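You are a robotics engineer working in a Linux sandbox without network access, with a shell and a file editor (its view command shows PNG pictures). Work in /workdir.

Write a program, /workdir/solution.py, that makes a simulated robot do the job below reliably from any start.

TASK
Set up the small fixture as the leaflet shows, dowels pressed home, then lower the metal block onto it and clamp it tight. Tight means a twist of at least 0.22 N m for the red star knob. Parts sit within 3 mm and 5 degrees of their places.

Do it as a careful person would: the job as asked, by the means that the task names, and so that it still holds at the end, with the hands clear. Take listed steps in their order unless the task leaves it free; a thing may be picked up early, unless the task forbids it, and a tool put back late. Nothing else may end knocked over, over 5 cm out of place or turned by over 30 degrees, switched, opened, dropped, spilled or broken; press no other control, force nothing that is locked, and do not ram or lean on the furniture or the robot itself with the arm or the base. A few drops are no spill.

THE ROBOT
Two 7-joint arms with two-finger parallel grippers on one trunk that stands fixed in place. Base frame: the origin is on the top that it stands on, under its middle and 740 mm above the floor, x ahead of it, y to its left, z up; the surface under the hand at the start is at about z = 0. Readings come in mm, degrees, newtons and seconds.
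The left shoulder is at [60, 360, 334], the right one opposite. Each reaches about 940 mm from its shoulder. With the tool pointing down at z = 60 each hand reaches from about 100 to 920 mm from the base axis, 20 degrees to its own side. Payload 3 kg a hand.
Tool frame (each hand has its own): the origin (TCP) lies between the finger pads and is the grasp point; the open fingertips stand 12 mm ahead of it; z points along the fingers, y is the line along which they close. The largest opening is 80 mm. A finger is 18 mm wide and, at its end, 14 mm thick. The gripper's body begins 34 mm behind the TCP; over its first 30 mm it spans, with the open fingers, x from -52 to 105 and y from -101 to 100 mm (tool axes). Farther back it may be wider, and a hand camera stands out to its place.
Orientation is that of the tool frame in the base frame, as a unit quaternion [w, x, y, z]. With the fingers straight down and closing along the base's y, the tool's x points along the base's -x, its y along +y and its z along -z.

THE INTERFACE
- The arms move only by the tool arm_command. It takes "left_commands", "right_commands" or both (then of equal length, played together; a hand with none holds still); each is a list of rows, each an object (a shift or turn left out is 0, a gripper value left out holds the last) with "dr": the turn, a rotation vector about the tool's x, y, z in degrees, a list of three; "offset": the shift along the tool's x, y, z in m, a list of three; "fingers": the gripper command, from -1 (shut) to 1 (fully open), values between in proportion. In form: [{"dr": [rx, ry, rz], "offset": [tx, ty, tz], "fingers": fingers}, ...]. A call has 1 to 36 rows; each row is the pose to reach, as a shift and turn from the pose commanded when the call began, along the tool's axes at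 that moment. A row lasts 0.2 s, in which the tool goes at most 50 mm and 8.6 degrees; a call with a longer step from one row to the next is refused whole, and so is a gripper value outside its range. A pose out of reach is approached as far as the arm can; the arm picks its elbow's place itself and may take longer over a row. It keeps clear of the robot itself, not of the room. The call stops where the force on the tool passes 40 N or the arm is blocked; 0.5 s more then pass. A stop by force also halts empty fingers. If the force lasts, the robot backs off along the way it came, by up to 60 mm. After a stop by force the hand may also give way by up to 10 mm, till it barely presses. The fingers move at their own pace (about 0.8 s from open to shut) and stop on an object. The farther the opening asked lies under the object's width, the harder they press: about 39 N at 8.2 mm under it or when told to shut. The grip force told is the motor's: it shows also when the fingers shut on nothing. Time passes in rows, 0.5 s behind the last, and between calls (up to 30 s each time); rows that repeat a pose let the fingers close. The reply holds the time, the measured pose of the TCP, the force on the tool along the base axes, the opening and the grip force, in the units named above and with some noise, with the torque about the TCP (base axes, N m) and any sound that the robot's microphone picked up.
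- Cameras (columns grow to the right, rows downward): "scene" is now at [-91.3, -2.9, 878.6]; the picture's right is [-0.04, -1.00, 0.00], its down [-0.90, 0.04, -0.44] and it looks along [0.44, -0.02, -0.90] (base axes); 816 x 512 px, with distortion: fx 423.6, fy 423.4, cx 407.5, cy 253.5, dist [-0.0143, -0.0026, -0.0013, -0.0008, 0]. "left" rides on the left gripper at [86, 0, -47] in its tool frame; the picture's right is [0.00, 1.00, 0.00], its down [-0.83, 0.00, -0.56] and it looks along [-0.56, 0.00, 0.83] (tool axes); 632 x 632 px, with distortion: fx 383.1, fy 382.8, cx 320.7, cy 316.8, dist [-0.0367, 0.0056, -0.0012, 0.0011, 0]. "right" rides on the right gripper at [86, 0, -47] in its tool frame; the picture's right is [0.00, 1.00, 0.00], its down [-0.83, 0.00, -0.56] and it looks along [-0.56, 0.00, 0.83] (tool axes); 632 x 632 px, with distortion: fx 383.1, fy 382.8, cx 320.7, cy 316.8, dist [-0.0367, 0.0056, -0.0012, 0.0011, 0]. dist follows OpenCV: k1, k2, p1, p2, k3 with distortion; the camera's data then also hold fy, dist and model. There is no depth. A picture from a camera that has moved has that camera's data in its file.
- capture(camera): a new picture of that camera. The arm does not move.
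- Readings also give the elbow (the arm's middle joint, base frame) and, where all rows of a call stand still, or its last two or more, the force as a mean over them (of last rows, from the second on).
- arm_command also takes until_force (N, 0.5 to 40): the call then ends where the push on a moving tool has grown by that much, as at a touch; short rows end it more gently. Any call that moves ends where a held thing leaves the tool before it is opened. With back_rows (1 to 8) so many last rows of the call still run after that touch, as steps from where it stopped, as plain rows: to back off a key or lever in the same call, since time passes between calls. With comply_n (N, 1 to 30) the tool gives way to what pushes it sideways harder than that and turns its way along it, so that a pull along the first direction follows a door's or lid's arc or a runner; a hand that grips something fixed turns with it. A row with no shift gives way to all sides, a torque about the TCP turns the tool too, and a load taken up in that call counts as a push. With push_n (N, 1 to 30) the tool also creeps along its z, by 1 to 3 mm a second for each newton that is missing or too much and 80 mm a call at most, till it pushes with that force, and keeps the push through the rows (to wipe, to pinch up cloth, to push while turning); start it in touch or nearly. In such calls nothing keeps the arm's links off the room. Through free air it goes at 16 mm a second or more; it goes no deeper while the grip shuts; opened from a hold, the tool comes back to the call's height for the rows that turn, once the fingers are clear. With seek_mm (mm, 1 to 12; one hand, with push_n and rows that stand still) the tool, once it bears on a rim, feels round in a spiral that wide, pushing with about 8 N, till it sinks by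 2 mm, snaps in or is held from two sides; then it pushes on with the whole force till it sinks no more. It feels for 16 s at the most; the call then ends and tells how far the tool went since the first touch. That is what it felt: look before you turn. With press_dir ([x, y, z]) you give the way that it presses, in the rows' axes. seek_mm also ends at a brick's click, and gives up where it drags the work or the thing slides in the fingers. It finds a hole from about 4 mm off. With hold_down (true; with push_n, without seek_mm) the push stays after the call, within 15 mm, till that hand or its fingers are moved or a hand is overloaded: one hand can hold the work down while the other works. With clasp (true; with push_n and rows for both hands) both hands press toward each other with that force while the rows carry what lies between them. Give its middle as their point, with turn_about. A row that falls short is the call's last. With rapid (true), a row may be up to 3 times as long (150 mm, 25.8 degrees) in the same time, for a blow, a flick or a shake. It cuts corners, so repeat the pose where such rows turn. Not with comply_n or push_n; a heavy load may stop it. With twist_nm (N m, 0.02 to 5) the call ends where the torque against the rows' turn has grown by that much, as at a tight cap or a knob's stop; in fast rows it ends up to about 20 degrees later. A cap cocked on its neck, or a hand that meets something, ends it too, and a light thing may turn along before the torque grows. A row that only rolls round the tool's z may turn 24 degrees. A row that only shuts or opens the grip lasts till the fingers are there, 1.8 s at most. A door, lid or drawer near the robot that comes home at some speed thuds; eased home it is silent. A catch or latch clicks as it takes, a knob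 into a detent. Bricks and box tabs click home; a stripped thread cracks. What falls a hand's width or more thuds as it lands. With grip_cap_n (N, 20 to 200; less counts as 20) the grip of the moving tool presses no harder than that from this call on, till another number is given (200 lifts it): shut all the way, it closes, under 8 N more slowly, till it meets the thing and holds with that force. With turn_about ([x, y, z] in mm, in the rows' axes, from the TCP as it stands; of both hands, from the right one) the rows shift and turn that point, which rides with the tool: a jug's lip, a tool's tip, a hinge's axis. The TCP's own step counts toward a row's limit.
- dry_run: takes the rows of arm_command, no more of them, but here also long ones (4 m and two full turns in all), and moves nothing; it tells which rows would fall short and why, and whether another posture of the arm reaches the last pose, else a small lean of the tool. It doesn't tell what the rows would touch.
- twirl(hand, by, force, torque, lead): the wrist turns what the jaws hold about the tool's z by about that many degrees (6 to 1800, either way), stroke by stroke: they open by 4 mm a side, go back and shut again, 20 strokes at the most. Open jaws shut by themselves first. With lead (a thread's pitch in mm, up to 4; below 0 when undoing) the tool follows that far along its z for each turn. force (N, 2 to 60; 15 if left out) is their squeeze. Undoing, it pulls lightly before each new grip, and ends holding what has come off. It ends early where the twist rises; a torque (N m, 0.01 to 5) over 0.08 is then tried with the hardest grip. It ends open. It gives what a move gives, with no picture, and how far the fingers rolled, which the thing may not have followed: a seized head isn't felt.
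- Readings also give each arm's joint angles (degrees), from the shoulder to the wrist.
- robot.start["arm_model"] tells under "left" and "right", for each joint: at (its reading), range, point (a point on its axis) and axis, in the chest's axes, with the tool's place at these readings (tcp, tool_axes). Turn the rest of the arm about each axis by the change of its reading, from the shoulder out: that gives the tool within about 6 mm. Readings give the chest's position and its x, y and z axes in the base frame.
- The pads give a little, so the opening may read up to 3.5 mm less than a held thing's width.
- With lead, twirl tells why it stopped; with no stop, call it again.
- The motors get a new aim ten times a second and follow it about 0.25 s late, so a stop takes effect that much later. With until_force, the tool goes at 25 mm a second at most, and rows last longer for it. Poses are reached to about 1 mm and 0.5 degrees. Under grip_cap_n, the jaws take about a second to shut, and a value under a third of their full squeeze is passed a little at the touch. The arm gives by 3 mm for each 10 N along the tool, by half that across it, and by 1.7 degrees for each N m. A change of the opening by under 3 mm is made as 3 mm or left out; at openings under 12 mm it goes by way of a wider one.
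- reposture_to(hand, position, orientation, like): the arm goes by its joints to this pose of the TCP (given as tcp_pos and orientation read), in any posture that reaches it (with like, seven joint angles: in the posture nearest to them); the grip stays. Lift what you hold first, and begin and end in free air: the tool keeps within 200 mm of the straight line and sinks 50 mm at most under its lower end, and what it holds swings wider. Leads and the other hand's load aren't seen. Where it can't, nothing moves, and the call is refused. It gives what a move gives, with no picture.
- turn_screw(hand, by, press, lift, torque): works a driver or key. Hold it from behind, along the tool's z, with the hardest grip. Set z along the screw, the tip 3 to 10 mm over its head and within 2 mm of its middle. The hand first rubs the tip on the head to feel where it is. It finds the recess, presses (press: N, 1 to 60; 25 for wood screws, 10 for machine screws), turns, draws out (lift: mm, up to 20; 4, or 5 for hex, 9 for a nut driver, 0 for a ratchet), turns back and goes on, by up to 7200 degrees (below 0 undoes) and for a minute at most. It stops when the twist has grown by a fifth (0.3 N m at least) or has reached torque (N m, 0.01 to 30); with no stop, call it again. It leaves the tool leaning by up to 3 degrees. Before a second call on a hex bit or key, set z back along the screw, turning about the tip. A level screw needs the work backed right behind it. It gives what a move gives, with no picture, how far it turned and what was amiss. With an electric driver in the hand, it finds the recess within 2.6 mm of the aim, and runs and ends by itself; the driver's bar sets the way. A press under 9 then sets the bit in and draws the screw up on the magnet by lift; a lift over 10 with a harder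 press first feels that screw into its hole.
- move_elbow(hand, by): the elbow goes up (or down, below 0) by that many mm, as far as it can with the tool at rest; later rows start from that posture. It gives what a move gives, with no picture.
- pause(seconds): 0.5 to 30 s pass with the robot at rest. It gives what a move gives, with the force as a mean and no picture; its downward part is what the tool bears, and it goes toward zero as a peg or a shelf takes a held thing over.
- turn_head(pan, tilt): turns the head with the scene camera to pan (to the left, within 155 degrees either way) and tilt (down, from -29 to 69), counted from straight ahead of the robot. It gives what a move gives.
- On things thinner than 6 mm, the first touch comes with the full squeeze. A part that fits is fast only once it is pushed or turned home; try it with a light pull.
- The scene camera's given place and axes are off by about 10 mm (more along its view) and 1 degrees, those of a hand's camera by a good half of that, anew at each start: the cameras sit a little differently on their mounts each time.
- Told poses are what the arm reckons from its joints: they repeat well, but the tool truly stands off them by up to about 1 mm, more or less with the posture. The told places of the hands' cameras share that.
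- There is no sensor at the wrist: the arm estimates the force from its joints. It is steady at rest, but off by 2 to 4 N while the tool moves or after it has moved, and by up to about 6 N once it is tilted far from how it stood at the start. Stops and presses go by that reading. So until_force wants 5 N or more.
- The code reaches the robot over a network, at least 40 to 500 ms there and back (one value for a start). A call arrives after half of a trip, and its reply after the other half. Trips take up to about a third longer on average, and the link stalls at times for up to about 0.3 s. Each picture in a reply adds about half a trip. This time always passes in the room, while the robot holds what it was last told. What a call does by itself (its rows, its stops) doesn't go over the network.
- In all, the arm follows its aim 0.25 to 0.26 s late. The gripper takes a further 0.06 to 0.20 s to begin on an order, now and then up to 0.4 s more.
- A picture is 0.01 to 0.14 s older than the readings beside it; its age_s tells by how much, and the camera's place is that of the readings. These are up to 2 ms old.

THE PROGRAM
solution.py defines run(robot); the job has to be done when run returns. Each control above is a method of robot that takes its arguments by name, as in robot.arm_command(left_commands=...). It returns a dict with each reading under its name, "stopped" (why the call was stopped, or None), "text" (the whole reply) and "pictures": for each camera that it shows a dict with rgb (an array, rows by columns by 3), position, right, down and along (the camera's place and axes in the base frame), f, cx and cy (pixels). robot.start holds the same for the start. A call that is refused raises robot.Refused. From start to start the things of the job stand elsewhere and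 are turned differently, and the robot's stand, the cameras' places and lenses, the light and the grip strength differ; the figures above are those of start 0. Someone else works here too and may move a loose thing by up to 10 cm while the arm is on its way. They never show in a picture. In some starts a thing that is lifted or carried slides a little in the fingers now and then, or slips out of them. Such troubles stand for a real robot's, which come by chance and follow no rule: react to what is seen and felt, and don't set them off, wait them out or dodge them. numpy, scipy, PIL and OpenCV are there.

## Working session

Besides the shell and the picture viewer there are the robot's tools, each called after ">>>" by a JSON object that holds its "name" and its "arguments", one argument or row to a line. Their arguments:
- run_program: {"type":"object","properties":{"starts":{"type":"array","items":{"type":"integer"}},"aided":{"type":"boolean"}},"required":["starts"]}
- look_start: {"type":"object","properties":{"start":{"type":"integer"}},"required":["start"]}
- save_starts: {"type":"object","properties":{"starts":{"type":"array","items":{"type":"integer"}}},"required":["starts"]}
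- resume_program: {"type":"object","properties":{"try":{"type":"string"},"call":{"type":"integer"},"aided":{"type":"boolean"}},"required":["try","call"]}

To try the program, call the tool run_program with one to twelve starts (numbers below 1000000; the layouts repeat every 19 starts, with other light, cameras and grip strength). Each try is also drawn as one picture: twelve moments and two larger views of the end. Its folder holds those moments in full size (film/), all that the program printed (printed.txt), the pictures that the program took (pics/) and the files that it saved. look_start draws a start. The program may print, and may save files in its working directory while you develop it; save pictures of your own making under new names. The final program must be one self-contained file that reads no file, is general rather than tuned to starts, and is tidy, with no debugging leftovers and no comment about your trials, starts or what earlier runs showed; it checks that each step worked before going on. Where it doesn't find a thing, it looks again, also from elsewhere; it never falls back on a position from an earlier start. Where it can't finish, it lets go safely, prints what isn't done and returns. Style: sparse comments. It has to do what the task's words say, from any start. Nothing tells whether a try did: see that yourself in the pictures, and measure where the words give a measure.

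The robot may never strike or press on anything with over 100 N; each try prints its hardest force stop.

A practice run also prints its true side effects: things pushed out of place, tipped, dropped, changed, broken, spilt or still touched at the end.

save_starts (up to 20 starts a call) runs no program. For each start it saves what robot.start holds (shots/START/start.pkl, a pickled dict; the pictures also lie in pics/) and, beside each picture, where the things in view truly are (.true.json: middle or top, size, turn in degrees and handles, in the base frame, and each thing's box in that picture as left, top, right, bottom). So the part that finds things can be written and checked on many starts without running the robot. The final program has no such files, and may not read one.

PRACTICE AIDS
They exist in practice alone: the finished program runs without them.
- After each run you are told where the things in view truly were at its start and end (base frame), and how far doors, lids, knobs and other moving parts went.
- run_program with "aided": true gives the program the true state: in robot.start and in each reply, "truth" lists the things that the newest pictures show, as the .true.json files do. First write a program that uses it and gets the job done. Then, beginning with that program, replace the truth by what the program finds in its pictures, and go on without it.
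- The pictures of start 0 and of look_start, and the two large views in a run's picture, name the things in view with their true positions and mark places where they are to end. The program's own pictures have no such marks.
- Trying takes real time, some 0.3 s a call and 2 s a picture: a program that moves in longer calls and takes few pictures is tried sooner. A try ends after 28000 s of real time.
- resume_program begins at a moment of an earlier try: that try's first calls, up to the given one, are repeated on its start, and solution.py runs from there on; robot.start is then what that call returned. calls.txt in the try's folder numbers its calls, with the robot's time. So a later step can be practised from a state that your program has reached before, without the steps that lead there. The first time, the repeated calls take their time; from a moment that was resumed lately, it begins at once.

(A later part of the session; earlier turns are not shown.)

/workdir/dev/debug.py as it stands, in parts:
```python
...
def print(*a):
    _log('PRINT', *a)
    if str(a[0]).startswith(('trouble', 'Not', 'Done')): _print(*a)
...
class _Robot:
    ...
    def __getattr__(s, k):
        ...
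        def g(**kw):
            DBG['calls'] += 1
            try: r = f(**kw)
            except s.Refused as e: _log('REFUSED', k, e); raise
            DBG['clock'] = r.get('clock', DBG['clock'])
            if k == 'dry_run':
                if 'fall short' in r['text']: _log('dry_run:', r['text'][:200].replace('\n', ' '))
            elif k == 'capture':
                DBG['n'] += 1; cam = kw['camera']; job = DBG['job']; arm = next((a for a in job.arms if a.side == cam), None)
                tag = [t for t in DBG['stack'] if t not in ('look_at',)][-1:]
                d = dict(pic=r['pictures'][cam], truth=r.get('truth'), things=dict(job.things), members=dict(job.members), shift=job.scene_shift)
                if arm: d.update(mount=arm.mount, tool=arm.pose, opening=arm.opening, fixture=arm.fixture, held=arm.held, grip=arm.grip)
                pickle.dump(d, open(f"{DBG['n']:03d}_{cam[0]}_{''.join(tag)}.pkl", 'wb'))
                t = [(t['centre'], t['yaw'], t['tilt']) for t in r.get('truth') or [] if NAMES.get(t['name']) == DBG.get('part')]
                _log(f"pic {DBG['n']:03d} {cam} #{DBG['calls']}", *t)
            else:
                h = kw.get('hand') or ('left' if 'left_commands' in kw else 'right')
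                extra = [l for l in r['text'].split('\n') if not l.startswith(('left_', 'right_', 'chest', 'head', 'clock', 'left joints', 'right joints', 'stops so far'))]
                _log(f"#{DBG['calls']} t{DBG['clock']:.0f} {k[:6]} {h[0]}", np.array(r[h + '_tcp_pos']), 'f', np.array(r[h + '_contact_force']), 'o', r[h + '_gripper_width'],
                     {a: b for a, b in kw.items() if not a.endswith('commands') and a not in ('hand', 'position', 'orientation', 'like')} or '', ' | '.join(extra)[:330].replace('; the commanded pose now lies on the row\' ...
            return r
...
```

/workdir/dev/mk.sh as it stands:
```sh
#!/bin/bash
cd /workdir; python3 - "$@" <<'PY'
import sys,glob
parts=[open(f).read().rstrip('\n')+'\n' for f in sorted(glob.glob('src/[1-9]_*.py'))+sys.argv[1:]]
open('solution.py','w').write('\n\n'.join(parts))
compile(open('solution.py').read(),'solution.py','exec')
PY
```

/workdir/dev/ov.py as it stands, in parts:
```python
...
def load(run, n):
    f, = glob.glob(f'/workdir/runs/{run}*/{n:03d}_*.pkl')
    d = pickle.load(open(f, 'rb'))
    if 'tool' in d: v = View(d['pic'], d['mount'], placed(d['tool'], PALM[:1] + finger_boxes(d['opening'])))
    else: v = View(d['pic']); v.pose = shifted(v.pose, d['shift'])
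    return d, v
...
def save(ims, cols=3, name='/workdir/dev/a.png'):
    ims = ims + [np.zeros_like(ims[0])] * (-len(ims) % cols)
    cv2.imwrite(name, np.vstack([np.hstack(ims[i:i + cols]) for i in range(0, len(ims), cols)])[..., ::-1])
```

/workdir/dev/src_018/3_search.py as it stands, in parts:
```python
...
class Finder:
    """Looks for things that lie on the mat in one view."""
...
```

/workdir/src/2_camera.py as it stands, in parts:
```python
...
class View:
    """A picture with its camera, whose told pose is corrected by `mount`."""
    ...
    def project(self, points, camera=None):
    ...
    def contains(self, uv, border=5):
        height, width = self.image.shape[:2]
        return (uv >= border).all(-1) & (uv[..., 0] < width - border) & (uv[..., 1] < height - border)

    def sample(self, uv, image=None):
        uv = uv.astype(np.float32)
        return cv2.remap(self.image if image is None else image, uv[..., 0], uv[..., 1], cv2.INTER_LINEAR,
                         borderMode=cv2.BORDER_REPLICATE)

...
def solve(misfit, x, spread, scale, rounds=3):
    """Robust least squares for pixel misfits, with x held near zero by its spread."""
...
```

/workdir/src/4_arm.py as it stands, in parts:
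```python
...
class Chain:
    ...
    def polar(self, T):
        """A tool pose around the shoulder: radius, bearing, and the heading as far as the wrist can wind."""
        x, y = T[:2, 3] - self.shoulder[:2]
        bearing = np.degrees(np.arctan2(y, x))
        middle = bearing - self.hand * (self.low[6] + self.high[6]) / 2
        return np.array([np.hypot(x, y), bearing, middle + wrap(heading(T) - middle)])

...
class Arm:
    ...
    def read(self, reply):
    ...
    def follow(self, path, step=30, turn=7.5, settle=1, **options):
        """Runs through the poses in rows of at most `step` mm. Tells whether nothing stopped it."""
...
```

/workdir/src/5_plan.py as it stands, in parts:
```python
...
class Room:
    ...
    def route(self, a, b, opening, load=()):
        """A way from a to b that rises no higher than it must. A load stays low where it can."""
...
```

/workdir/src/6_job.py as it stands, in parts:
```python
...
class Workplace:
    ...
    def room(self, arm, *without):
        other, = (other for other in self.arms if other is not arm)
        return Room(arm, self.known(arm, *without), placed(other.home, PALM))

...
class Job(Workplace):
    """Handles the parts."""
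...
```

>>> {"name": "run_program", "arguments": {
  "starts": [12,13,14,15,16,17,18,3],
  "aided": true
}}

```text
start 12: the program ran to its end; ended at 851 s after 421 calls; force stops 0; side effects: none; picture: runs/021_start12/film.png
truly, at the start (base frame, mm): pallet plate middle [127.0, 173.0, 9.0], turned 113.0 degrees; metal block middle [397.0, -334.0, 29.0], turned -43.0 degrees; clamp strap middle [232.0, -290.0, 6.0], turned -124.0 degrees; thin dowel middle [169.0, -112.0, 6.0], turned 163.0 degrees; thick dowel middle [304.0, 74.0, 8.0], turned -41.0 degrees; red star knob middle [250.0, -482.0, 12.0], turned 168.0 degrees; leaflet middle [567.0, -114.0, 133.0], turned -90.0 degrees; dowel holder middle [365.0, 120.0, 8.0], turned -90.0 degrees
truly, at the end (base frame, mm): 
Done stage 3

start 13: the program crashed; ended at 374 s after 176 calls; force stops 0; side effects: none; picture: runs/021_start13/film.png
truly, at the start (base frame, mm): pallet plate middle [160.0, 114.0, 9.0], turned 64.0 degrees; metal block middle [452.0, -390.0, 29.0], turned -89.0 degrees; clamp strap middle [289.0, -302.0, 6.0], turned 9.0 degrees; thin dowel middle [359.0, 199.0, 6.0], turned 75.0 degrees; thick dowel middle [374.0, -55.0, 8.0], turned 22.0 degrees; leaflet middle [524.0, -100.0, 133.0], turned -90.0 degrees; dowel holder middle [315.0, 120.0, 8.0], turned -90.0 degrees
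truly, at the end (base frame, mm): pallet plate middle [225.0, -100.0, 59.0], turned -90.0 degrees; metal block middle [452.0, -390.0, 29.0], turned -89.0 degrees; clamp strap middle [289.0, -302.0, 6.0], turned 9.0 degrees; thin dowel middle [170.0, 82.0, 6.0], turned 105.0 degrees; thick dowel middle [374.0, -55.0, 8.0], turned 22.0 degrees; red star knob middle [430.0, 292.0, 12.0], turned -114.0 degrees
Done stage 1
trouble the right arm was stopped on its way: stopped in row 24 (right hand): the held thing left the tool; the commanded pose is now the measured one
Traceback (most recent call last):
  File "solution.py", line 1330, in run
    Job(robot).work()
    ~~~~~~~~~~~~~~~^^
  File "solution.py", line 1451, in _work5
    for a in self.arms: self.park(a)
                        ~~~~~~~~~^^^
  File "solution.py", line 828, in park
    arm.reposture(arm.home)
    ~~~~~~~~~~~~~^^^^^^^^^^
  File "solution.py", line 650, in reposture
    self.read(self.robot.reposture_to(hand=self.side, position=T[:3, 3].tolist(), orientation=[w, x, y, z],
              ~~~~~~~~~~~~~~~~~~~~~~~^^^^^^^^^^^^^^^^^^^^^^^^^^^^^^^^^^^^^^^^^^^^^^^^^^^^^^^^^^^^^^^^^^^^^^
  File "solution.py", line 1354, in g
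    try: r = f(**kw)
             ~^^^^^^
Refused: it found no way there; nothing moved

start 14: the program ran to its end; ended at 837 s after 412 calls; force stops 0; side effects: none; picture: runs/021_start14/film.png
truly, at the start (base frame, mm): pallet plate middle [173.0, 216.0, 9.0], turned 151.0 degrees; metal block middle [382.0, -243.0, 29.0], turned 126.0 degrees; clamp strap middle [198.0, -56.0, 6.0], turned 142.0 degrees; thin dowel middle [437.0, 64.0, 6.0], turned 162.0 degrees; thick dowel middle [238.0, 67.0, 8.0], turned -176.0 degrees; red star knob middle [189.0, -286.0, 12.0], turned 168.0 degrees; leaflet middle [581.0, -57.0, 133.0], turned -92.0 degrees; dowel holder middle [415.0, 170.0, 8.0], turned -90.0 degrees
truly, at the end (base frame, mm): pallet plate middle [325.0, -50.0, 59.0], turned -90.0 degrees; metal block middle [222.0, -69.0, 34.0], turned -117.0 degrees; clamp strap middle [168.0, -38.0, 6.0], turned 130.0 degrees; thin dowel middle [325.0, -17.0, 68.0], turned -80.0 degrees; thick dowel middle [325.0, -83.0, 68.0], turned -104.0 degrees; red star knob middle [462.0, 2.0, 18.0], turned -12.0 degrees; leaflet middle [583.0, -58.0, 133.0], turned -92.0 degrees; dowel holder middle [415.0, 170.0, 8.0], turned -90.0 degrees
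Done stage 3
trouble the strap was not lifted

start 15: the program ran to its end; ended at 1097 s after 506 calls; force stops 0; side effects: none; picture: runs/021_start15/film.png
truly, at the start (base frame, mm): pallet plate middle [294.0, 336.0, 9.0], turned -85.0 degrees; metal block middle [180.0, -50.0, 29.0], turned 62.0 degrees; clamp strap middle [263.0, -259.0, 6.0], turned 111.0 degrees; thin dowel middle [396.0, 384.0, 6.0], turned 58.0 degrees; thick dowel middle [226.0, 80.0, 8.0], turned -90.0 degrees; red star knob middle [433.0, -175.0, 12.0], turned -29.0 degrees; leaflet middle [597.0, 53.0, 133.0], turned -90.0 degrees; dowel holder middle [415.0, 270.0, 8.0], turned -90.0 degrees
truly, at the end (base frame, mm): 
Done stage 4
trouble the thin is no longer where it was
trouble the left arm was stopped on its way: stopped in row 10 (left hand): the held thing left the tool; the commanded pose is now the measured one
trouble the left arm was stopped on its way: stopped in row 5 (left hand): the held thing left the tool; the commanded pose is now the measured one
trouble the thin cannot be taken the right way

start 16: the program ran to its end; ended at 967 s after 423 calls; force stops 0; side effects: none; picture: runs/021_start16/film.png
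truly, at the start (base frame, mm): pallet plate middle [240.0, 300.0, 9.0], turned 124.0 degrees; metal block middle [237.0, -141.0, 29.0], turned 10.0 degrees; clamp strap middle [392.0, -323.0, 6.0], turned 27.0 degrees; thin dowel middle [324.0, 181.0, 6.0], turned 21.0 degrees; thick dowel middle [469.0, 20.0, 8.0], turned -48.0 degrees; red star knob middle [362.0, -119.0, 12.0], turned 143.0 degrees; leaflet middle [630.0, 44.0, 133.0], turned -90.0 degrees; dowel holder middle [415.0, 270.0, 8.0], turned -90.0 degrees
truly, at the end (base frame, mm): pallet plate middle [223.0, 55.0, 9.0], turned -111.0 degrees; metal block middle [276.0, 132.0, 45.0], turned -106.0 degrees; clamp strap middle [331.0, 30.0, 16.0], turned 53.0 degrees; thin dowel middle [381.0, 248.0, 6.0], turned 37.0 degrees; thick dowel middle [268.0, 6.0, 8.0], turned 156.0 degrees; red star knob middle [355.0, -78.0, 12.0], turned 180.0 degrees; dowel holder middle [415.0, 270.0, 8.0], turned -90.0 degrees; leaflet middle [630.0, 44.0, 133.0], turned -90.0 degrees
Done stage 0
trouble the left arm was stopped on its way: stopped in row 10 (left hand): the held thing left the tool; the commanded pose is now the measured one

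start 17: the program ran to its end; ended at 671 s after 364 calls; force stops 0; side effects: none; picture: runs/021_start17/film.png
truly, at the start (base frame, mm): pallet plate middle [178.0, 44.0, 9.0], turned -101.0 degrees; metal block middle [207.0, -205.0, 29.0], turned 65.0 degrees; clamp strap middle [275.0, -396.0, 6.0], turned 41.0 degrees; thin dowel middle [495.0, 132.0, 6.0], turned 82.0 degrees; thick dowel middle [556.0, 199.0, 8.0], turned 32.0 degrees; red star knob middle [473.0, -155.0, 12.0], turned 91.0 degrees; leaflet middle [623.0, -94.0, 133.0], turned -92.0 degrees; dowel holder middle [415.0, 170.0, 8.0], turned -90.0 degrees
truly, at the end (base frame, mm): pallet plate middle [178.0, 43.0, 9.0], turned -106.0 degrees; metal block middle [207.0, -205.0, 29.0], turned 64.0 degrees; clamp strap middle [267.0, -51.0, 13.0], turned 27.0 degrees; thin dowel middle [515.0, 220.0, 6.0], turned -65.0 degrees; thick dowel middle [501.0, 263.0, 8.0], turned -85.0 degrees; red star knob middle [199.0, -115.0, 15.0], turned -102.0 degrees; leaflet middle [623.0, -94.0, 133.0], turned -92.0 degrees
Done stage 0
trouble the left arm was stopped on its way: stopped in row 17 (left hand): the held thing left the tool; the commanded pose is now the measured one
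trouble the left arm was stopped on its way: stopped in row 11 (left hand): the held thing left the tool; the commanded pose is now the measured one
trouble the right arm was stopped on its way: stopped in row 31 (right hand): the arm was blocked (arm near the robot's body); the commanded pose is now the measured one
trouble the plate was not lifted
trouble the fingers met something beside the block

start 18: the program crashed; ended at 350 s after 179 calls; force stops 0; side effects: none; picture: runs/021_start18/film.png
truly, at the start (base frame, mm): pallet plate middle [254.0, 244.0, 9.0], turned 136.0 degrees; metal block middle [301.0, -301.0, 29.0], turned -138.0 degrees; clamp strap middle [337.0, -166.0, 6.0], turned -147.0 degrees; thin dowel middle [187.0, 65.0, 6.0], turned 0.0 degrees; thick dowel middle [377.0, 187.0, 8.0], turned 28.0 degrees; red star knob middle [257.0, -102.0, 12.0], turned -45.0 degrees; leaflet middle [580.0, 190.0, 133.0], turned -98.0 degrees; dowel holder middle [415.0, 270.0, 8.0], turned -90.0 degrees
truly, at the end (base frame, mm): pallet plate middle [254.0, 244.0, 9.0], turned 136.0 degrees; metal block middle [301.0, -301.0, 29.0], turned -138.0 degrees; clamp strap middle [337.0, -166.0, 6.0], turned -147.0 degrees; thin dowel middle [272.0, 278.0, 14.0], turned -72.0 degrees; thick dowel middle [244.0, -12.0, 8.0], turned 31.0 degrees; red star knob middle [454.0, 75.0, 18.0], turned 84.0 degrees; dowel holder middle [415.0, 270.0, 8.0], turned -90.0 degrees; leaflet middle [581.0, 190.0, 133.0], turned -98.0 degrees
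Done stage 0
trouble the right arm was stopped on its way: stopped in row 6 (right hand): the held thing left the tool; the commanded pose is now the measured one
trouble the right arm was stopped on its way: stopped in row 29 (right hand): the held thing left the tool; the commanded pose is now the measured one
Traceback (most recent call last):
  File "solution.py", line 1330, in run
    Job(robot).work()
    ~~~~~~~~~~~~~~~^^
  File "solution.py", line 1451, in _work5
    for a in self.arms: self.park(a)
                        ~~~~~~~~~^^^
  File "solution.py", line 828, in park
    arm.reposture(arm.home)
    ~~~~~~~~~~~~~^^^^^^^^^^
  File "solution.py", line 650, in reposture
    self.read(self.robot.reposture_to(hand=self.side, position=T[:3, 3].tolist(), orientation=[w, x, y, z],
              ~~~~~~~~~~~~~~~~~~~~~~~^^^^^^^^^^^^^^^^^^^^^^^^^^^^^^^^^^^^^^^^^^^^^^^^^^^^^^^^^^^^^^^^^^^^^^
  File "solution.py", line 1354, in g
    try: r = f(**kw)
             ~^^^^^^
Refused: it found no way there; nothing moved

start 3: the program ran to its end; ended at 857 s after 384 calls; force stops 0; side effects: none; picture: runs/021_start3/film.png
truly, at the start (base frame, mm): pallet plate middle [293.0, 187.0, 9.0], turned 180.0 degrees; metal block middle [339.0, -334.0, 29.0], turned 104.0 degrees; clamp strap middle [231.0, -277.0, 6.0], turned 8.0 degrees; thin dowel middle [220.0, 1.0, 6.0], turned 38.0 degrees; thick dowel middle [315.0, 24.0, 8.0], turned 113.0 degrees; leaflet middle [587.0, -58.0, 133.0], turned -81.0 degrees; dowel holder middle [415.0, 70.0, 8.0], turned -90.0 degrees
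truly, at the end (base frame, mm): 
Done stage 1
trouble the thin is no longer where it was
trouble the right arm finds no way
```

```bash
cd /workdir; cat > dev/lg.sh <<'E'
#!/bin/bash
# lg.sh run from to : compact log
sed -n "${2:-1},${3:-\$}p" /workdir/runs/$1/log.txt | sed -E 's/(row [0-9]+), [0-9, ]*, ([0-9]+) \(/\1-\2 (/; s/; short by.*//; s/hand would fall short//; s/ +/ /g; s/; the commanded pose is now the measured one//; s/, .press_dir.: [^]]*\]//; s/arm_co //' | grep -vE "> survey" | uniq -c | sed -E 's/^ +1 //; s/^ +//' | cut -c1-${W:-150}
E
chmod +x dev/lg.sh; tail -22 runs/021_start13/log.txt | cut -c1-200; echo; tail -22 runs/021_start18/log.txt | cut -c1-200; grep -n "PRINT trouble\|blocked" runs/021_start17/log.txt runs/021_start3/log.txt runs/021_start15/log.txt | cut -c1-150
```

```text
   > pick right knob <[ 180.3 -390.5   11.5] y-26.8>
    #158 t327 arm_co r [ 428.5 -618.   400.3] f [-0.1 -1.6 -0.1] o 54.0  hardest press of base, trunk or arm so far: 77 N
    #160 t333 arm_co r [ 182.9 -390.    65.7] f [-1.1 -1.1 -2. ] o 54.0  hardest press of base, trunk or arm so far: 77 N
    pic 028 right #161 ([182.0, -390.0, 12.0], -82.0, 0)
    fit knob [0.9 0.4 0. ] [-0. -0. -0.] q 0.92 at [ 181.2 -390.1   11.5]
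    #162 t336 arm_co r [ 181.2 -390.    39.2] f [-0.7 -1.2 -2.3] o 54.0 {'until_force': 10} hardest press of base, trunk or arm so far: 77 N
    #163 t339 arm_co r [ 180.6 -390.7   22.4] f [ 0.9 -1.8 -2.1] o 54.0 {'until_force': 10} hardest press of base, trunk or arm so far: 77 N
    #164 t340 arm_co r [ 181.2 -389.4   17.7] f [ 0.8 -2.1 -2.3] o 54.0 {'until_force': 10} hardest press of base, trunk or arm so far: 77 N
    pic 029 right #165 ([182.0, -390.0, 12.0], -82.0, 0)
    fit knob [-0.6 -0.3  0.1] [ 0. -0. -0.] q 0.81 at [ 180.6 -390.3   11.6]
    #166 t342 arm_co r [ 181.1 -389.4   17.7] f [ 0.8 -1.9 -2.2] o 37.4  hardest press of base, trunk or arm so far: 77 N
    #167 t345 arm_co r [ 180.9 -389.9   42.3] f [-0.1 -1.2 -3.5] o 37.4  hardest press of base, trunk or arm so far: 77 N
    grip [-5.   0.   3.7] [ 76.9   0.  -64. ]
   > put_down right <[440.  280.   17.5] y-170.8>
    #169 t355 arm_co r [329.1 -10.1  61.3] f [-0.1  0.8  0.6] o 37.4  hardest press of base, trunk or arm so far: 77 N
    #170 t360 arm_co r [438.9 280.7  43.1] f [-1.1 -2.3 -0.2] o 20.9  hardest press of base, trunk or arm so far: 77 N | stopped in row 24 (right hand): the held thing left the tool; the commanded pos
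 PRINT trouble the right arm was stopped on its way: stopped in row 24 (right hand): the held thing left the tool; the commanded pose is now the measured one
 #171 t362 arm_co r [438.8 280.6  43. ] f [-0.7 -1.6 -1. ] o 33.1  hardest press of base, trunk or arm so far: 77 N
 #172 t364 arm_co r [438.4 280.2 102.8] f [-0.1 -2.2 -1. ] o 33.1  hardest press of base, trunk or arm so far: 77 N
 #174 t371 arm_co r [ 487.2 -414.2  339.1] f [ 0.1 -1.  -0.6] o 33.1  hardest press of base, trunk or arm so far: 77 N
 #175 t374 arm_co r [ 429.5 -618.6  400.2] f [-1.1 -1.5  0.3] o 33.1  hardest press of base, trunk or arm so far: 77 N
 REFUSED reposture_to it found no way there; nothing moved

  > pick right thick <[375.8 188.1   8. ] y-156.7>
   #162 t319 arm_co r [ 429.2 -617.6  399.5] f [ 1.7 -0.4 -1. ] o 31.9  
   #164 t328 arm_co r [384.1  25.4 202.7] f [ 1.1  0.5 -0.6] o 31.9  
   #165 t330 arm_co r [368.8 185.1  66.8] f [ 0.3 -0.9 -1.3] o 31.9  
   pic 030 right #166 ([377.0, 187.0, 8.0], 28.0, 90)
   fit thick [ 2.3 -1.4  0.1] [-5.3  0.  -0. ] q 0.67 at [378.1 186.6   8.1]
   #167 t333 arm_co r [371.  182.9  38. ] f [ 0.6 -0.8 -1.7] o 31.9 {'until_force': 10} 
   #168 t334 arm_co r [371.6 183.2  21.1] f [-0.5 -0.6 -1.3] o 31.9 {'until_force': 10} 
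   #169 t336 arm_co r [371.2 182.7  15.5] f [ 1.   0.3 -1.4] o 31.9 {'until_force': 10} 
   pic 031 right #170 ([377.0, 187.0, 8.0], 28.0, 90)
   fit thick [-0.1  0.1  0.3] [-0.1  0.  -0. ] q 0.72 at [378.  186.7   8.4]
   #171 t337 arm_co r [371.2 182.6  15.5] f [ 1.1  0.3 -1.4] o 14.5  
   #172 t339 arm_co r [370.7 182.7  40.6] f [ 1.5  0.5 -2.3] o 14.5  
   grip [-4.6  0.   9.9] [ 92.6  -0.  -37.8]
  = (right, <[  0.  -33.   74.5] y-60.0>)
 #174 t346 arm_co r [222.1   5.  126. ] f [ 1.3 -1.1 -0.1] o 0.0  heard: thud | stopped in row 29 (right hand): the held thing left the tool; the commanded pose is now the measured one
 PRINT trouble the right arm was stopped on its way: stopped in row 29 (right hand): the held thing left the tool; the commanded pose is now the measured one
 #175 t347 arm_co r [221.9   5.1 125.9] f [ 1.5 -1.  -0.1] o 12.0  
 #176 t349 arm_co r [221.9   5.1 178.7] f [ 3.4 -0.6 -1.2] o 12.0  right hand out of reach, approached as far as the arm can: row 6 (row 6: the arm would meet the other arm; short by 8.0 mm and 0.0 de
 dry_run: right hand would fall short: row 1, 2, 3, 4 (row 1: the arm would meet the other arm; short by 8.0 mm and 0.0 degrees; another posture of the arm reaches the last pose)
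 #178 t350 arm_co r [221.9   5.3 179.3] f [ 3.9  0.5 -0.2] o 12.0  right hand out of reach, approached as far as the arm can: row 1 (row 1: the arm would meet the other arm; short by 27.0 mm and 0.0 d
 REFUSED reposture_to it found no way there; nothing moved
runs/021_start17/log.txt:60: PRINT trouble the left arm was stopped on its way: stopped in row 17 (left hand): the held thing left the tool; the comma
runs/021_start17/log.txt:181: PRINT trouble the left arm was stopped on its way: stopped in row 11 (left hand): the held thing left the tool; the comm
runs/021_start17/log.txt:230: #264 t476 arm_co r [289.6 -63.4 137. ] f [ 2.3  0.8 -0.6] o 23.8  stopped in row 31 (right hand): the arm was blocked (a
runs/021_start17/log.txt:231: PRINT trouble the right arm was stopped on its way: stopped in row 31 (right hand): the arm was blocked (arm near the ro
runs/021_start17/log.txt:276: PRINT trouble the plate was not lifted
runs/021_start17/log.txt:315: PRINT trouble the fingers met something beside the block
runs/021_start3/log.txt:101: PRINT trouble the thin is no longer where it was
runs/021_start3/log.txt:218: PRINT trouble the right arm finds no way
runs/021_start15/log.txt:93: PRINT trouble the thin is no longer where it was
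runs/021_start15/log.txt:123: PRINT trouble the left arm was stopped on its way: stopped in row 10 (left hand): the held thing left the tool; the comm
runs/021_start15/log.txt:153: PRINT trouble the left arm was stopped on its way: stopped in row 5 (left hand): the held thing left the tool; the comma
runs/021_start15/log.txt:430: PRINT trouble the thin cannot be taken the right way
```

```bash
cd /workdir && for f in runs/0[12]*/log.txt; do grep -n -m1 -o "hardest press[^|]*" $f | sed "s|^|$f |"; done; n=$(grep -n -m1 "hardest press" runs/021_start13/log.txt | cut -d: -f1); W=260 dev/lg.sh 021_start13 $((n-25)) $((n+25)) | sed 's/hardest press of base, trunk or arm so far//'
```

```text
runs/021_start13/log.txt 114:hardest press of base, trunk or arm so far: 77 N 
= ['knob']
#86 t172 l [392.2 185. 131.4] f [ 1.7 -1.1 0.6] o 79.9 
pic 017 left #87 ([359.0, 199.0, 6.0], 75.0, 90)
<[359.1 199. 6. ] y149.6>
#89 t180 l [429.2 618.5 400.2] f [ 1.4 -0.2 0.3] o 79.9 
> pick right thin <[359.1 199. 6. ] y149.6>
#92 t182 r [ 428.6 -617.7 400.3] f [ 0.6 -1.3 -0.3] o 28.1 
#94 t190 r [367.7 11.3 154.3] f [-0.7 -0.8 1.9] o 28.1 
#95 t193 r [350.9 203.7 66.9] f [ 1.3 -0.9 0. ] o 28.1 
pic 018 right #96 ([359.0, 199.0, 6.0], 75.0, 90)
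fit thin [-0.9 -1.2 -0. ] [0.3 0. 0. ] q 0.37 at [358.3 197.8 6. ]
#97 t195 r [350.4 202.3 38.3] f [-0.7 -2.3 -0.2] o 28.1 {'until_force': 10} 
#98 t197 r [350.8 202.3 21.6] f [-0.7 -0.9 -0.5] o 28.1 {'until_force': 10} 
#99 t198 r [349.6 202.6 16.3] f [-1. -0.3 -0.1] o 28.1 {'until_force': 10} 
pic 019 right #100 ([359.0, 199.0, 6.0], 75.0, 90)
fit thin [-0.3 0.2 0. ] [ 1.2 -0. 0. ] q 0.30 at [358. 198. 6.]
#101 t200 r [349.7 202.6 16.3] f [-1.1 -0.3 -0.1] o 10.1 
#102 t202 r [349.7 202.9 41.5] f [ 0.2 -0.8 0.3] o 10.1 
grip [ 2.1 0. 14.1] [-81.9 0. -57.4]
= (right, <[ 0. 33. 74.5] y-105.0>)
#104 t209 r [225.5 43.5 115.9] f [1.5 0.8 0.5] o 10.4 
#105 t210 r [225.5 43.5 115.9] f [1.5 0.7 0.7] o 22.3 
#106 t212 r [225.2 43. 175.5] f [ 0.6 -0.5 0.2] o 22.3 
#108 t219 r [ 488.5 -329.7 315. ] f [-1.8 -1.6 -1.7] o 22.3 
#109 t224 r [ 427.8 -617.8 400.1] f [-0.1 -1.4 -1.3] o 22.3 
#110 t228 repost r [ 423.2 -539.7 353.4] f [ 0.5 -0.4 -1. ] o 22.3 the right wrist leant on something, up to 78 N | : 77 N | stopped (right hand): the arm was blocked (hand on something outside)
pic 020 scene #111 ([170.0, 82.0, 6.0], 105.0, 90)
#113 t232 r [ 428.3 -617.9 399.8] f [ 0.8 -1.8 -0.9] o 22.3 : 77 N
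#114 t237 repost r [ 428.3 -618.2 400.3] f [ 0. -0.6 -2.4] o 22.3 : 77 N
#117 t245 l [265.9 -17.3 270.7] f [1.5 0.5 0.4] o 79.9 : 77 N
#118 t247 l [ 191. -100.6 233.7] f [-0.2 0.4 0.3] o 79.9 : 77 N
pic 021 left #119 ([170.0, 82.0, 6.0], 105.0, 90)
#121 t256 l [468.8 495.3 371.2] f [ 0.6 -0.3 -0.4] o 79.9 : 77 N
#122 t258 l [428.6 617.9 400.4] f [-0.5 -1.1 0.6] o 79.9 : 77 N
#124 t260 r [ 428.1 -618.2 400. ] f [ 0.4 -0.5 -2.5] o 79.9 : 77 N
#126 t268 r [ 218. -120.9 238.8] f [ 0.9 -1.4 0.5] o 79.9 : 77 N
pic 022 right #127 ([170.0, 82.0, 6.0], 105.0, 90)
#129 t276 r [ 430.6 -617.5 399.2] f [-1.1 -1.4 -1.2] o 79.9 : 77 N
#132 t284 l [286.5 2.9 251.8] f [1. 0.8 0. ] o 79.9 : 77 N
#133 t286 l [226.7 -24.7 222.4] f [0.5 0.6 0.9] o 79.9 : 77 N
pic 023 left #134 ([170.0, 82.0, 6.0], 105.0, 90)
#137 t292 l [ 203.8 -100.8 235.6] f [ 0.8 0.8 -0.2] o 79.9 : 77 N
pic 024 left #138 ([170.0, 82.0, 6.0], 105.0, 90)
> bring knob
> inspect knob
#140 t300 l [467.4 495.4 370.9] f [ 2.3 -0.6 1.2] o 79.9 : 77 N
#141 t302 l [428.7 617.8 399.8] f [0.7 0.2 0.8] o 79.9 : 77 N
pic 025 scene #142
= ['knob']
> search knob
```

```bash
cd /workdir && ls runs/021_start13 runs/021_start13/film runs/021_start13/pics | head -70; sed -n '104,116p' runs/021_start13/calls.txt | cut -c1-400; ls runs/021_start13/pics | wc -l
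```

```text
runs/021_start13:
001_s_survey.pkl
002_l_calibrate.pkl
003_l_calibrate.pkl
004_l_calibrate.pkl
005_l_calibrate.pkl
006_r_calibrate.pkl
007_r_calibrate.pkl
008_r_calibrate.pkl
009_r_calibrate.pkl
010_s_survey.pkl
011_l_inspect.pkl
012_r_pick.pkl
013_r_pick.pkl
014_r_watch.pkl
015_r_confirm.pkl
016_s_survey.pkl
017_l_inspect.pkl
018_r_pick.pkl
019_r_pick.pkl
020_s_drop-thin.pkl
021_l_drop-thin.pkl
022_r_drop-thin.pkl
023_l_drop-thin.pkl
024_l_drop-thin.pkl
025_s_survey.pkl
026_r_search.pkl
027_r_inspect.pkl
028_r_pick.pkl
029_r_pick.pkl
calls.txt
film
film.png
log.txt
pics
printed.txt
solution.py
state_plate_42.st

runs/021_start13/film:
00_0s.png
01_21s.png
02_56s.png
03_75s.png
04_95s.png
05_132s.png
06_163s.png
07_193s.png
08_228s.png
09_276s.png
10_336s.png
11_374s.png

runs/021_start13/pics:
000_left.json
000_left.png
000_right.json
000_right.png
000_scene.json
000_scene.png
006_scene.json
006_scene.png
012_left.json
012_left.png
017_left.json
017_left.png
022_left.json
022_left.png
026_left.json
026_left.png
104 208.6 s arm_command
105 209.8 s arm_command
106 211.9 s arm_command
107 212.1 s dry_run
108 218.8 s arm_command
109 224.1 s arm_command
110 227.9 s reposture_to
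111 228.1 s capture
112 228.3 s dry_run
113 232.1 s arm_command
114 236.7 s reposture_to
115 236.8 s dry_run
116 237.1 s dry_run
64
```

```bash
cd /workdir/dev && python3 - <<'E'
from ov import *
ims=[]
for n in (16,20,25):
    d,v=load('021_start13',n); ims.append((255*(d['pic']['rgb']/255.)**0.7).astype(np.uint8))
save(ims,2)
E
```

```text
(no output)
```

View /workdir/dev/a.png

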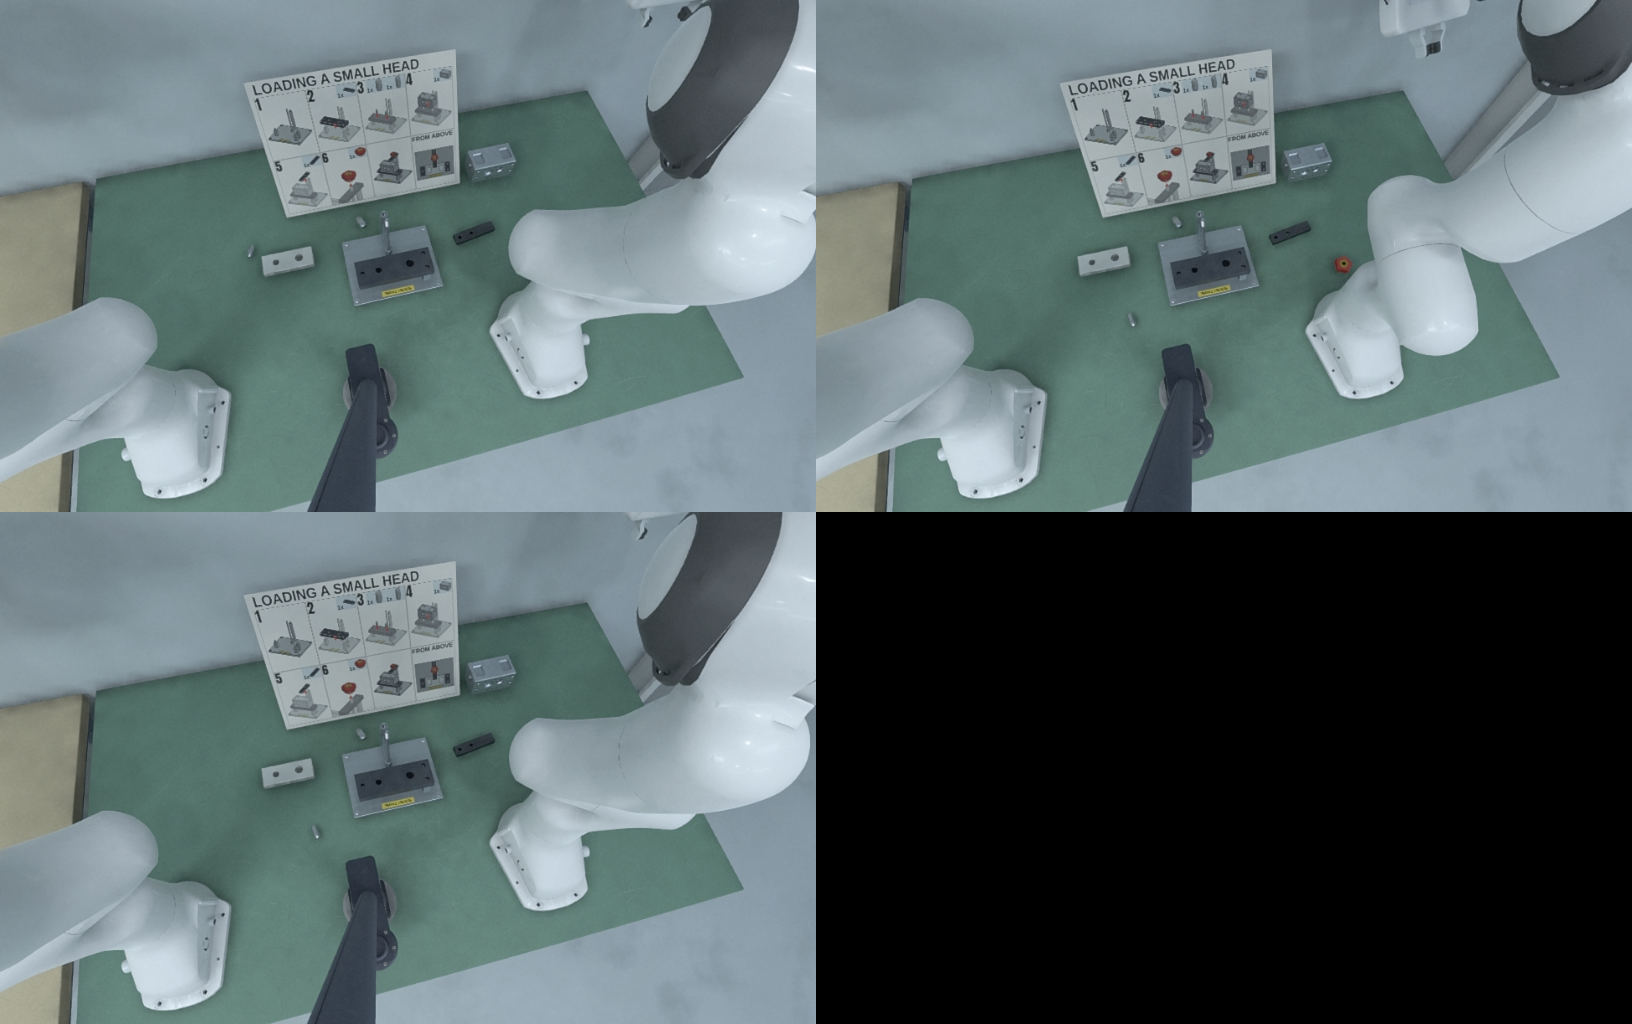

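```bash
cd /workdir && python3 - <<'E'
p='dev/debug.py'; s=open(p).read()
s=s.replace("""'o', r[h + '_gripper_width'],""","""'o', r[h + '_gripper_width'], 'q', np.round(r[h + '_joint angles']).astype(int),""")
s=s.replace("'left joints', 'right joints', 'stops so far')","'left joints', 'right joints', 'stops so far', 'hardest press')")
open(p,'w').write(s)
E
cat > dev/exp6.py <<'E'
def _work6(self):
    d = pickle.load(open('/workdir/runs/021_start13/019_r_pick.pkl', 'rb'))
    self.things, self.members = d['things'], d['members']
    arm = self.arms[1]
    print('Done', arm.joints, arm.chain.solve([arm.pose])[0], arm.chain.polar(arm.pose), arm.chain.polar(arm.home))
    path = self.room(arm).route(arm.pose, arm.home, arm.opening)
    q, play, _ = arm.chain.solve(path)
    for T, qq in zip(path, q):
        arm.follow([T], settle=0)
        print('Done', T[:3, 3], arm.joints.round(), qq.round())
Job.work = _work6
E
dev/mk.sh dev/debug.py dev/exp6.py; cd dev; python3 - <<'E'
from ov import *
# extent of the mat in each layout
for s in range(19):
    st=pickle.load(open(f'/workdir/shots/{s}/start.pkl','rb')); v=View(st['pictures']['scene']); f=Finder(v)
    x,y=np.mgrid[-200:900:5,-1100:1100:5]; uv=v.project(np.dstack([x,y,0*x])); m=(v.sample(uv,f.foreign)<0.3)&v.contains(uv)
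    m=cv2.morphologyEx(m.astype(np.uint8),cv2.MORPH_OPEN,np.ones((5,5)))>0
    import json
    lf=[t['centre'] for t in json.load(open(f'/workdir/shots/{s}/pics/000_scene.true.json'))['things'] if t['name']=='leaflet']
    print(s,x[m].min(),x[m].max(),y[m].min(),y[m].max(),lf)
E
```

```text
0 -45 760 -630 670 [[621.0, -71.0, 133.0]]
1 -60 735 -700 590 [[587.0, -14.0, 133.0]]
2 -65 720 -590 695 [[623.0, -6.0, 133.0]]
3 -50 750 -800 500 [[587.0, -58.0, 133.0]]
4 -105 690 -620 665 [[553.0, -61.0, 133.0]]
5 -70 725 -735 550 [[626.0, -42.0, 133.0]]
6 -90 725 -655 655 [[549.0, -34.0, 133.0]]
7 -50 740 -670 605 [[584.0, -116.0, 133.0]]
8 -75 745 -665 635 [[631.0, -35.0, 133.0]]
9 -45 775 -600 710 [[604.0, 91.0, 133.0]]
10 -120 685 -660 660 [[515.0, 89.0, 133.0]]
11 -70 725 -720 570 [[612.0, -82.0, 133.0]]
12 -110 675 -745 535 [[567.0, -114.0, 133.0]]
13 -145 680 -725 605 [[524.0, -100.0, 133.0]]
14 -65 760 -710 600 [[581.0, -57.0, 133.0]]
15 -65 720 -595 690 [[597.0, 53.0, 133.0]]
16 -55 760 -630 680 [[630.0, 44.0, 133.0]]
17 -45 750 -715 585 [[623.0, -94.0, 133.0]]
18 -70 710 -600 685 [[580.0, 190.0, 133.0]]
```

>>> {"name": "resume_program", "arguments": {
  "try": "021_start13",
  "call": 106
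}}

```text
start 13: the program ran to its end; ended at 241 s after 27 calls; force stops 0; side effects: none; picture: runs/022_start13/film.png
truly, at the start (base frame, mm): pallet plate middle [160.0, 114.0, 9.0], turned 64.0 degrees; metal block middle [452.0, -390.0, 29.0], turned -89.0 degrees; clamp strap middle [289.0, -302.0, 6.0], turned 9.0 degrees; thin dowel middle [359.0, 199.0, 6.0], turned 75.0 degrees; thick dowel middle [374.0, -55.0, 8.0], turned 22.0 degrees; leaflet middle [524.0, -100.0, 133.0], turned -90.0 degrees; dowel holder middle [315.0, 120.0, 8.0], turned -90.0 degrees
truly, at the end (base frame, mm): pallet plate middle [225.0, -100.0, 59.0], turned -90.0 degrees; metal block middle [452.0, -390.0, 29.0], turned -89.0 degrees; clamp strap middle [289.0, -302.0, 6.0], turned 9.0 degrees; thin dowel middle [170.0, 82.0, 6.0], turned 105.0 degrees; thick dowel middle [374.0, -55.0, 8.0], turned 22.0 degrees; red star knob middle [182.0, -390.0, 12.0], turned -82.0 degrees
15.   12.   94. -168.]
Done [320.4 -17.7 229.2] [ -22.   39.   76.  118.  -12.   91. -138.] [  46.   13.   -0.  118.   15.   91. -164.]
Done [343.4 -36.5 238.2] [ -31.   36.   79.  121.   -9.   86. -135.] [  41.    9.   -0.  121.   17.   88. -160.]
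Done [367.1 -58.9 247.2] [ -41.   33.   82.  124.   -6.   82. -133.] [  36.    6.   -0.  123.   19.   86. -156.]
Done [390.8 -85.1 256.2] [ -52.   30.   87.  127.   -3.   79. -130.] [  31.    3.   -0.  126.   21.   83. -152.]
Done [ 413.7 -115.3  285.2] [ -65.   28.   96.  128.    0.   78. -127.] [  25.   -1.   -0.  127.   22.   83. -147.]
Done [ 434.9 -149.4  294.2] [ -77.   28.  102.  130.   -0.   75. -122.] [  20.   -4.   -0.  129.   23.   81. -143.]
Done [ 453.6 -186.8  303.2] [ -87.   30.  107.  132.   -2.   73. -117.] [  14.   -7.   -1.  130.   24.   78. -139.]
Done [ 468.9 -226.8  303.2] [ -96.   31.  110.  134.   -3.   70. -111.] [   9.   -9.   -1.  133.   24.   75. -135.]
Done [ 480.1 -268.2  303.2] [-104.   32.  112.  136.   -5.   66. -106.] [   4.  -11.   -0.  135.   24.   71. -130.]
Done [ 487.1 -309.9  310.1] [-112.   33.  116.  137.   -7.   65. -100.] [  -1.  -13.   -0.  136.   23.   69. -125.]
Done [ 489.9 -350.5  319.1] [-120.   34.  119.  138.   -9.   64.  -93.] [  -6.  -15.   -1.  137.   22.   67. -119.]
Done [ 489.  -389.2  328.1] [-127.   36.  122.  139.  -11.   63.  -86.] [ -11.  -17.   -1.  138.   21.   65. -113.]
Done [ 485.  -425.2  337.1] [-134.   36.  125.  139.  -13.   62.  -80.] [ -15.  -19.   -1.  139.   19.   64. -106.]
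Done [ 478.7 -458.   346.1] [-139.   37.  127.  139.  -16.   62.  -72.] [-18. -21.  -1. 139.  17.  63. -98.]
Done [ 470.6 -487.6  355.1] [-144.   38.  129.  140.  -18.   63.  -63.] [-21. -22.  -1. 139.  15.  62. -90.]
Done [ 461.4 -514.   364. ] [-145.   40.  128.  138.  -23.   66.  -53.] [-24. -23.  -0. 139.  12.  62. -81.]
Done [ 451.6 -537.5  373. ] [-145.   43.  127.  137.  -28.   68.  -42.] [-27. -24.  -0. 138.   9.  63. -72.]
Done [ 441.6 -558.1  382. ] [-146.   44.  128.  136.  -31.   72.  -32.] [-29. -24.  -0. 137.   6.  64. -63.]
Done [ 431.6 -576.3  391. ] [-147.   44.  128.  134.  -32.   75.  -23.] [-31. -24.  -0. 136.   4.  66. -53.]
Done [ 421.7 -592.4  400. ] [-146.   45.  128.  132.  -34.   79.  -14.] [-33. -24.  -0. 134.   2.  69. -44.]
Done [ 428.6 -618.   400. ] [-146.   40.  124.  127.  -32.   80.   -8.] [-35. -19.   0. 129.  -0.  70. -35.]
Done [ 428.6 -618.   400. ] [-146.   40.  124.  127.  -32.   80.   -8.] [-35. -19.   0. 129.  -0.  70. -35.]
```

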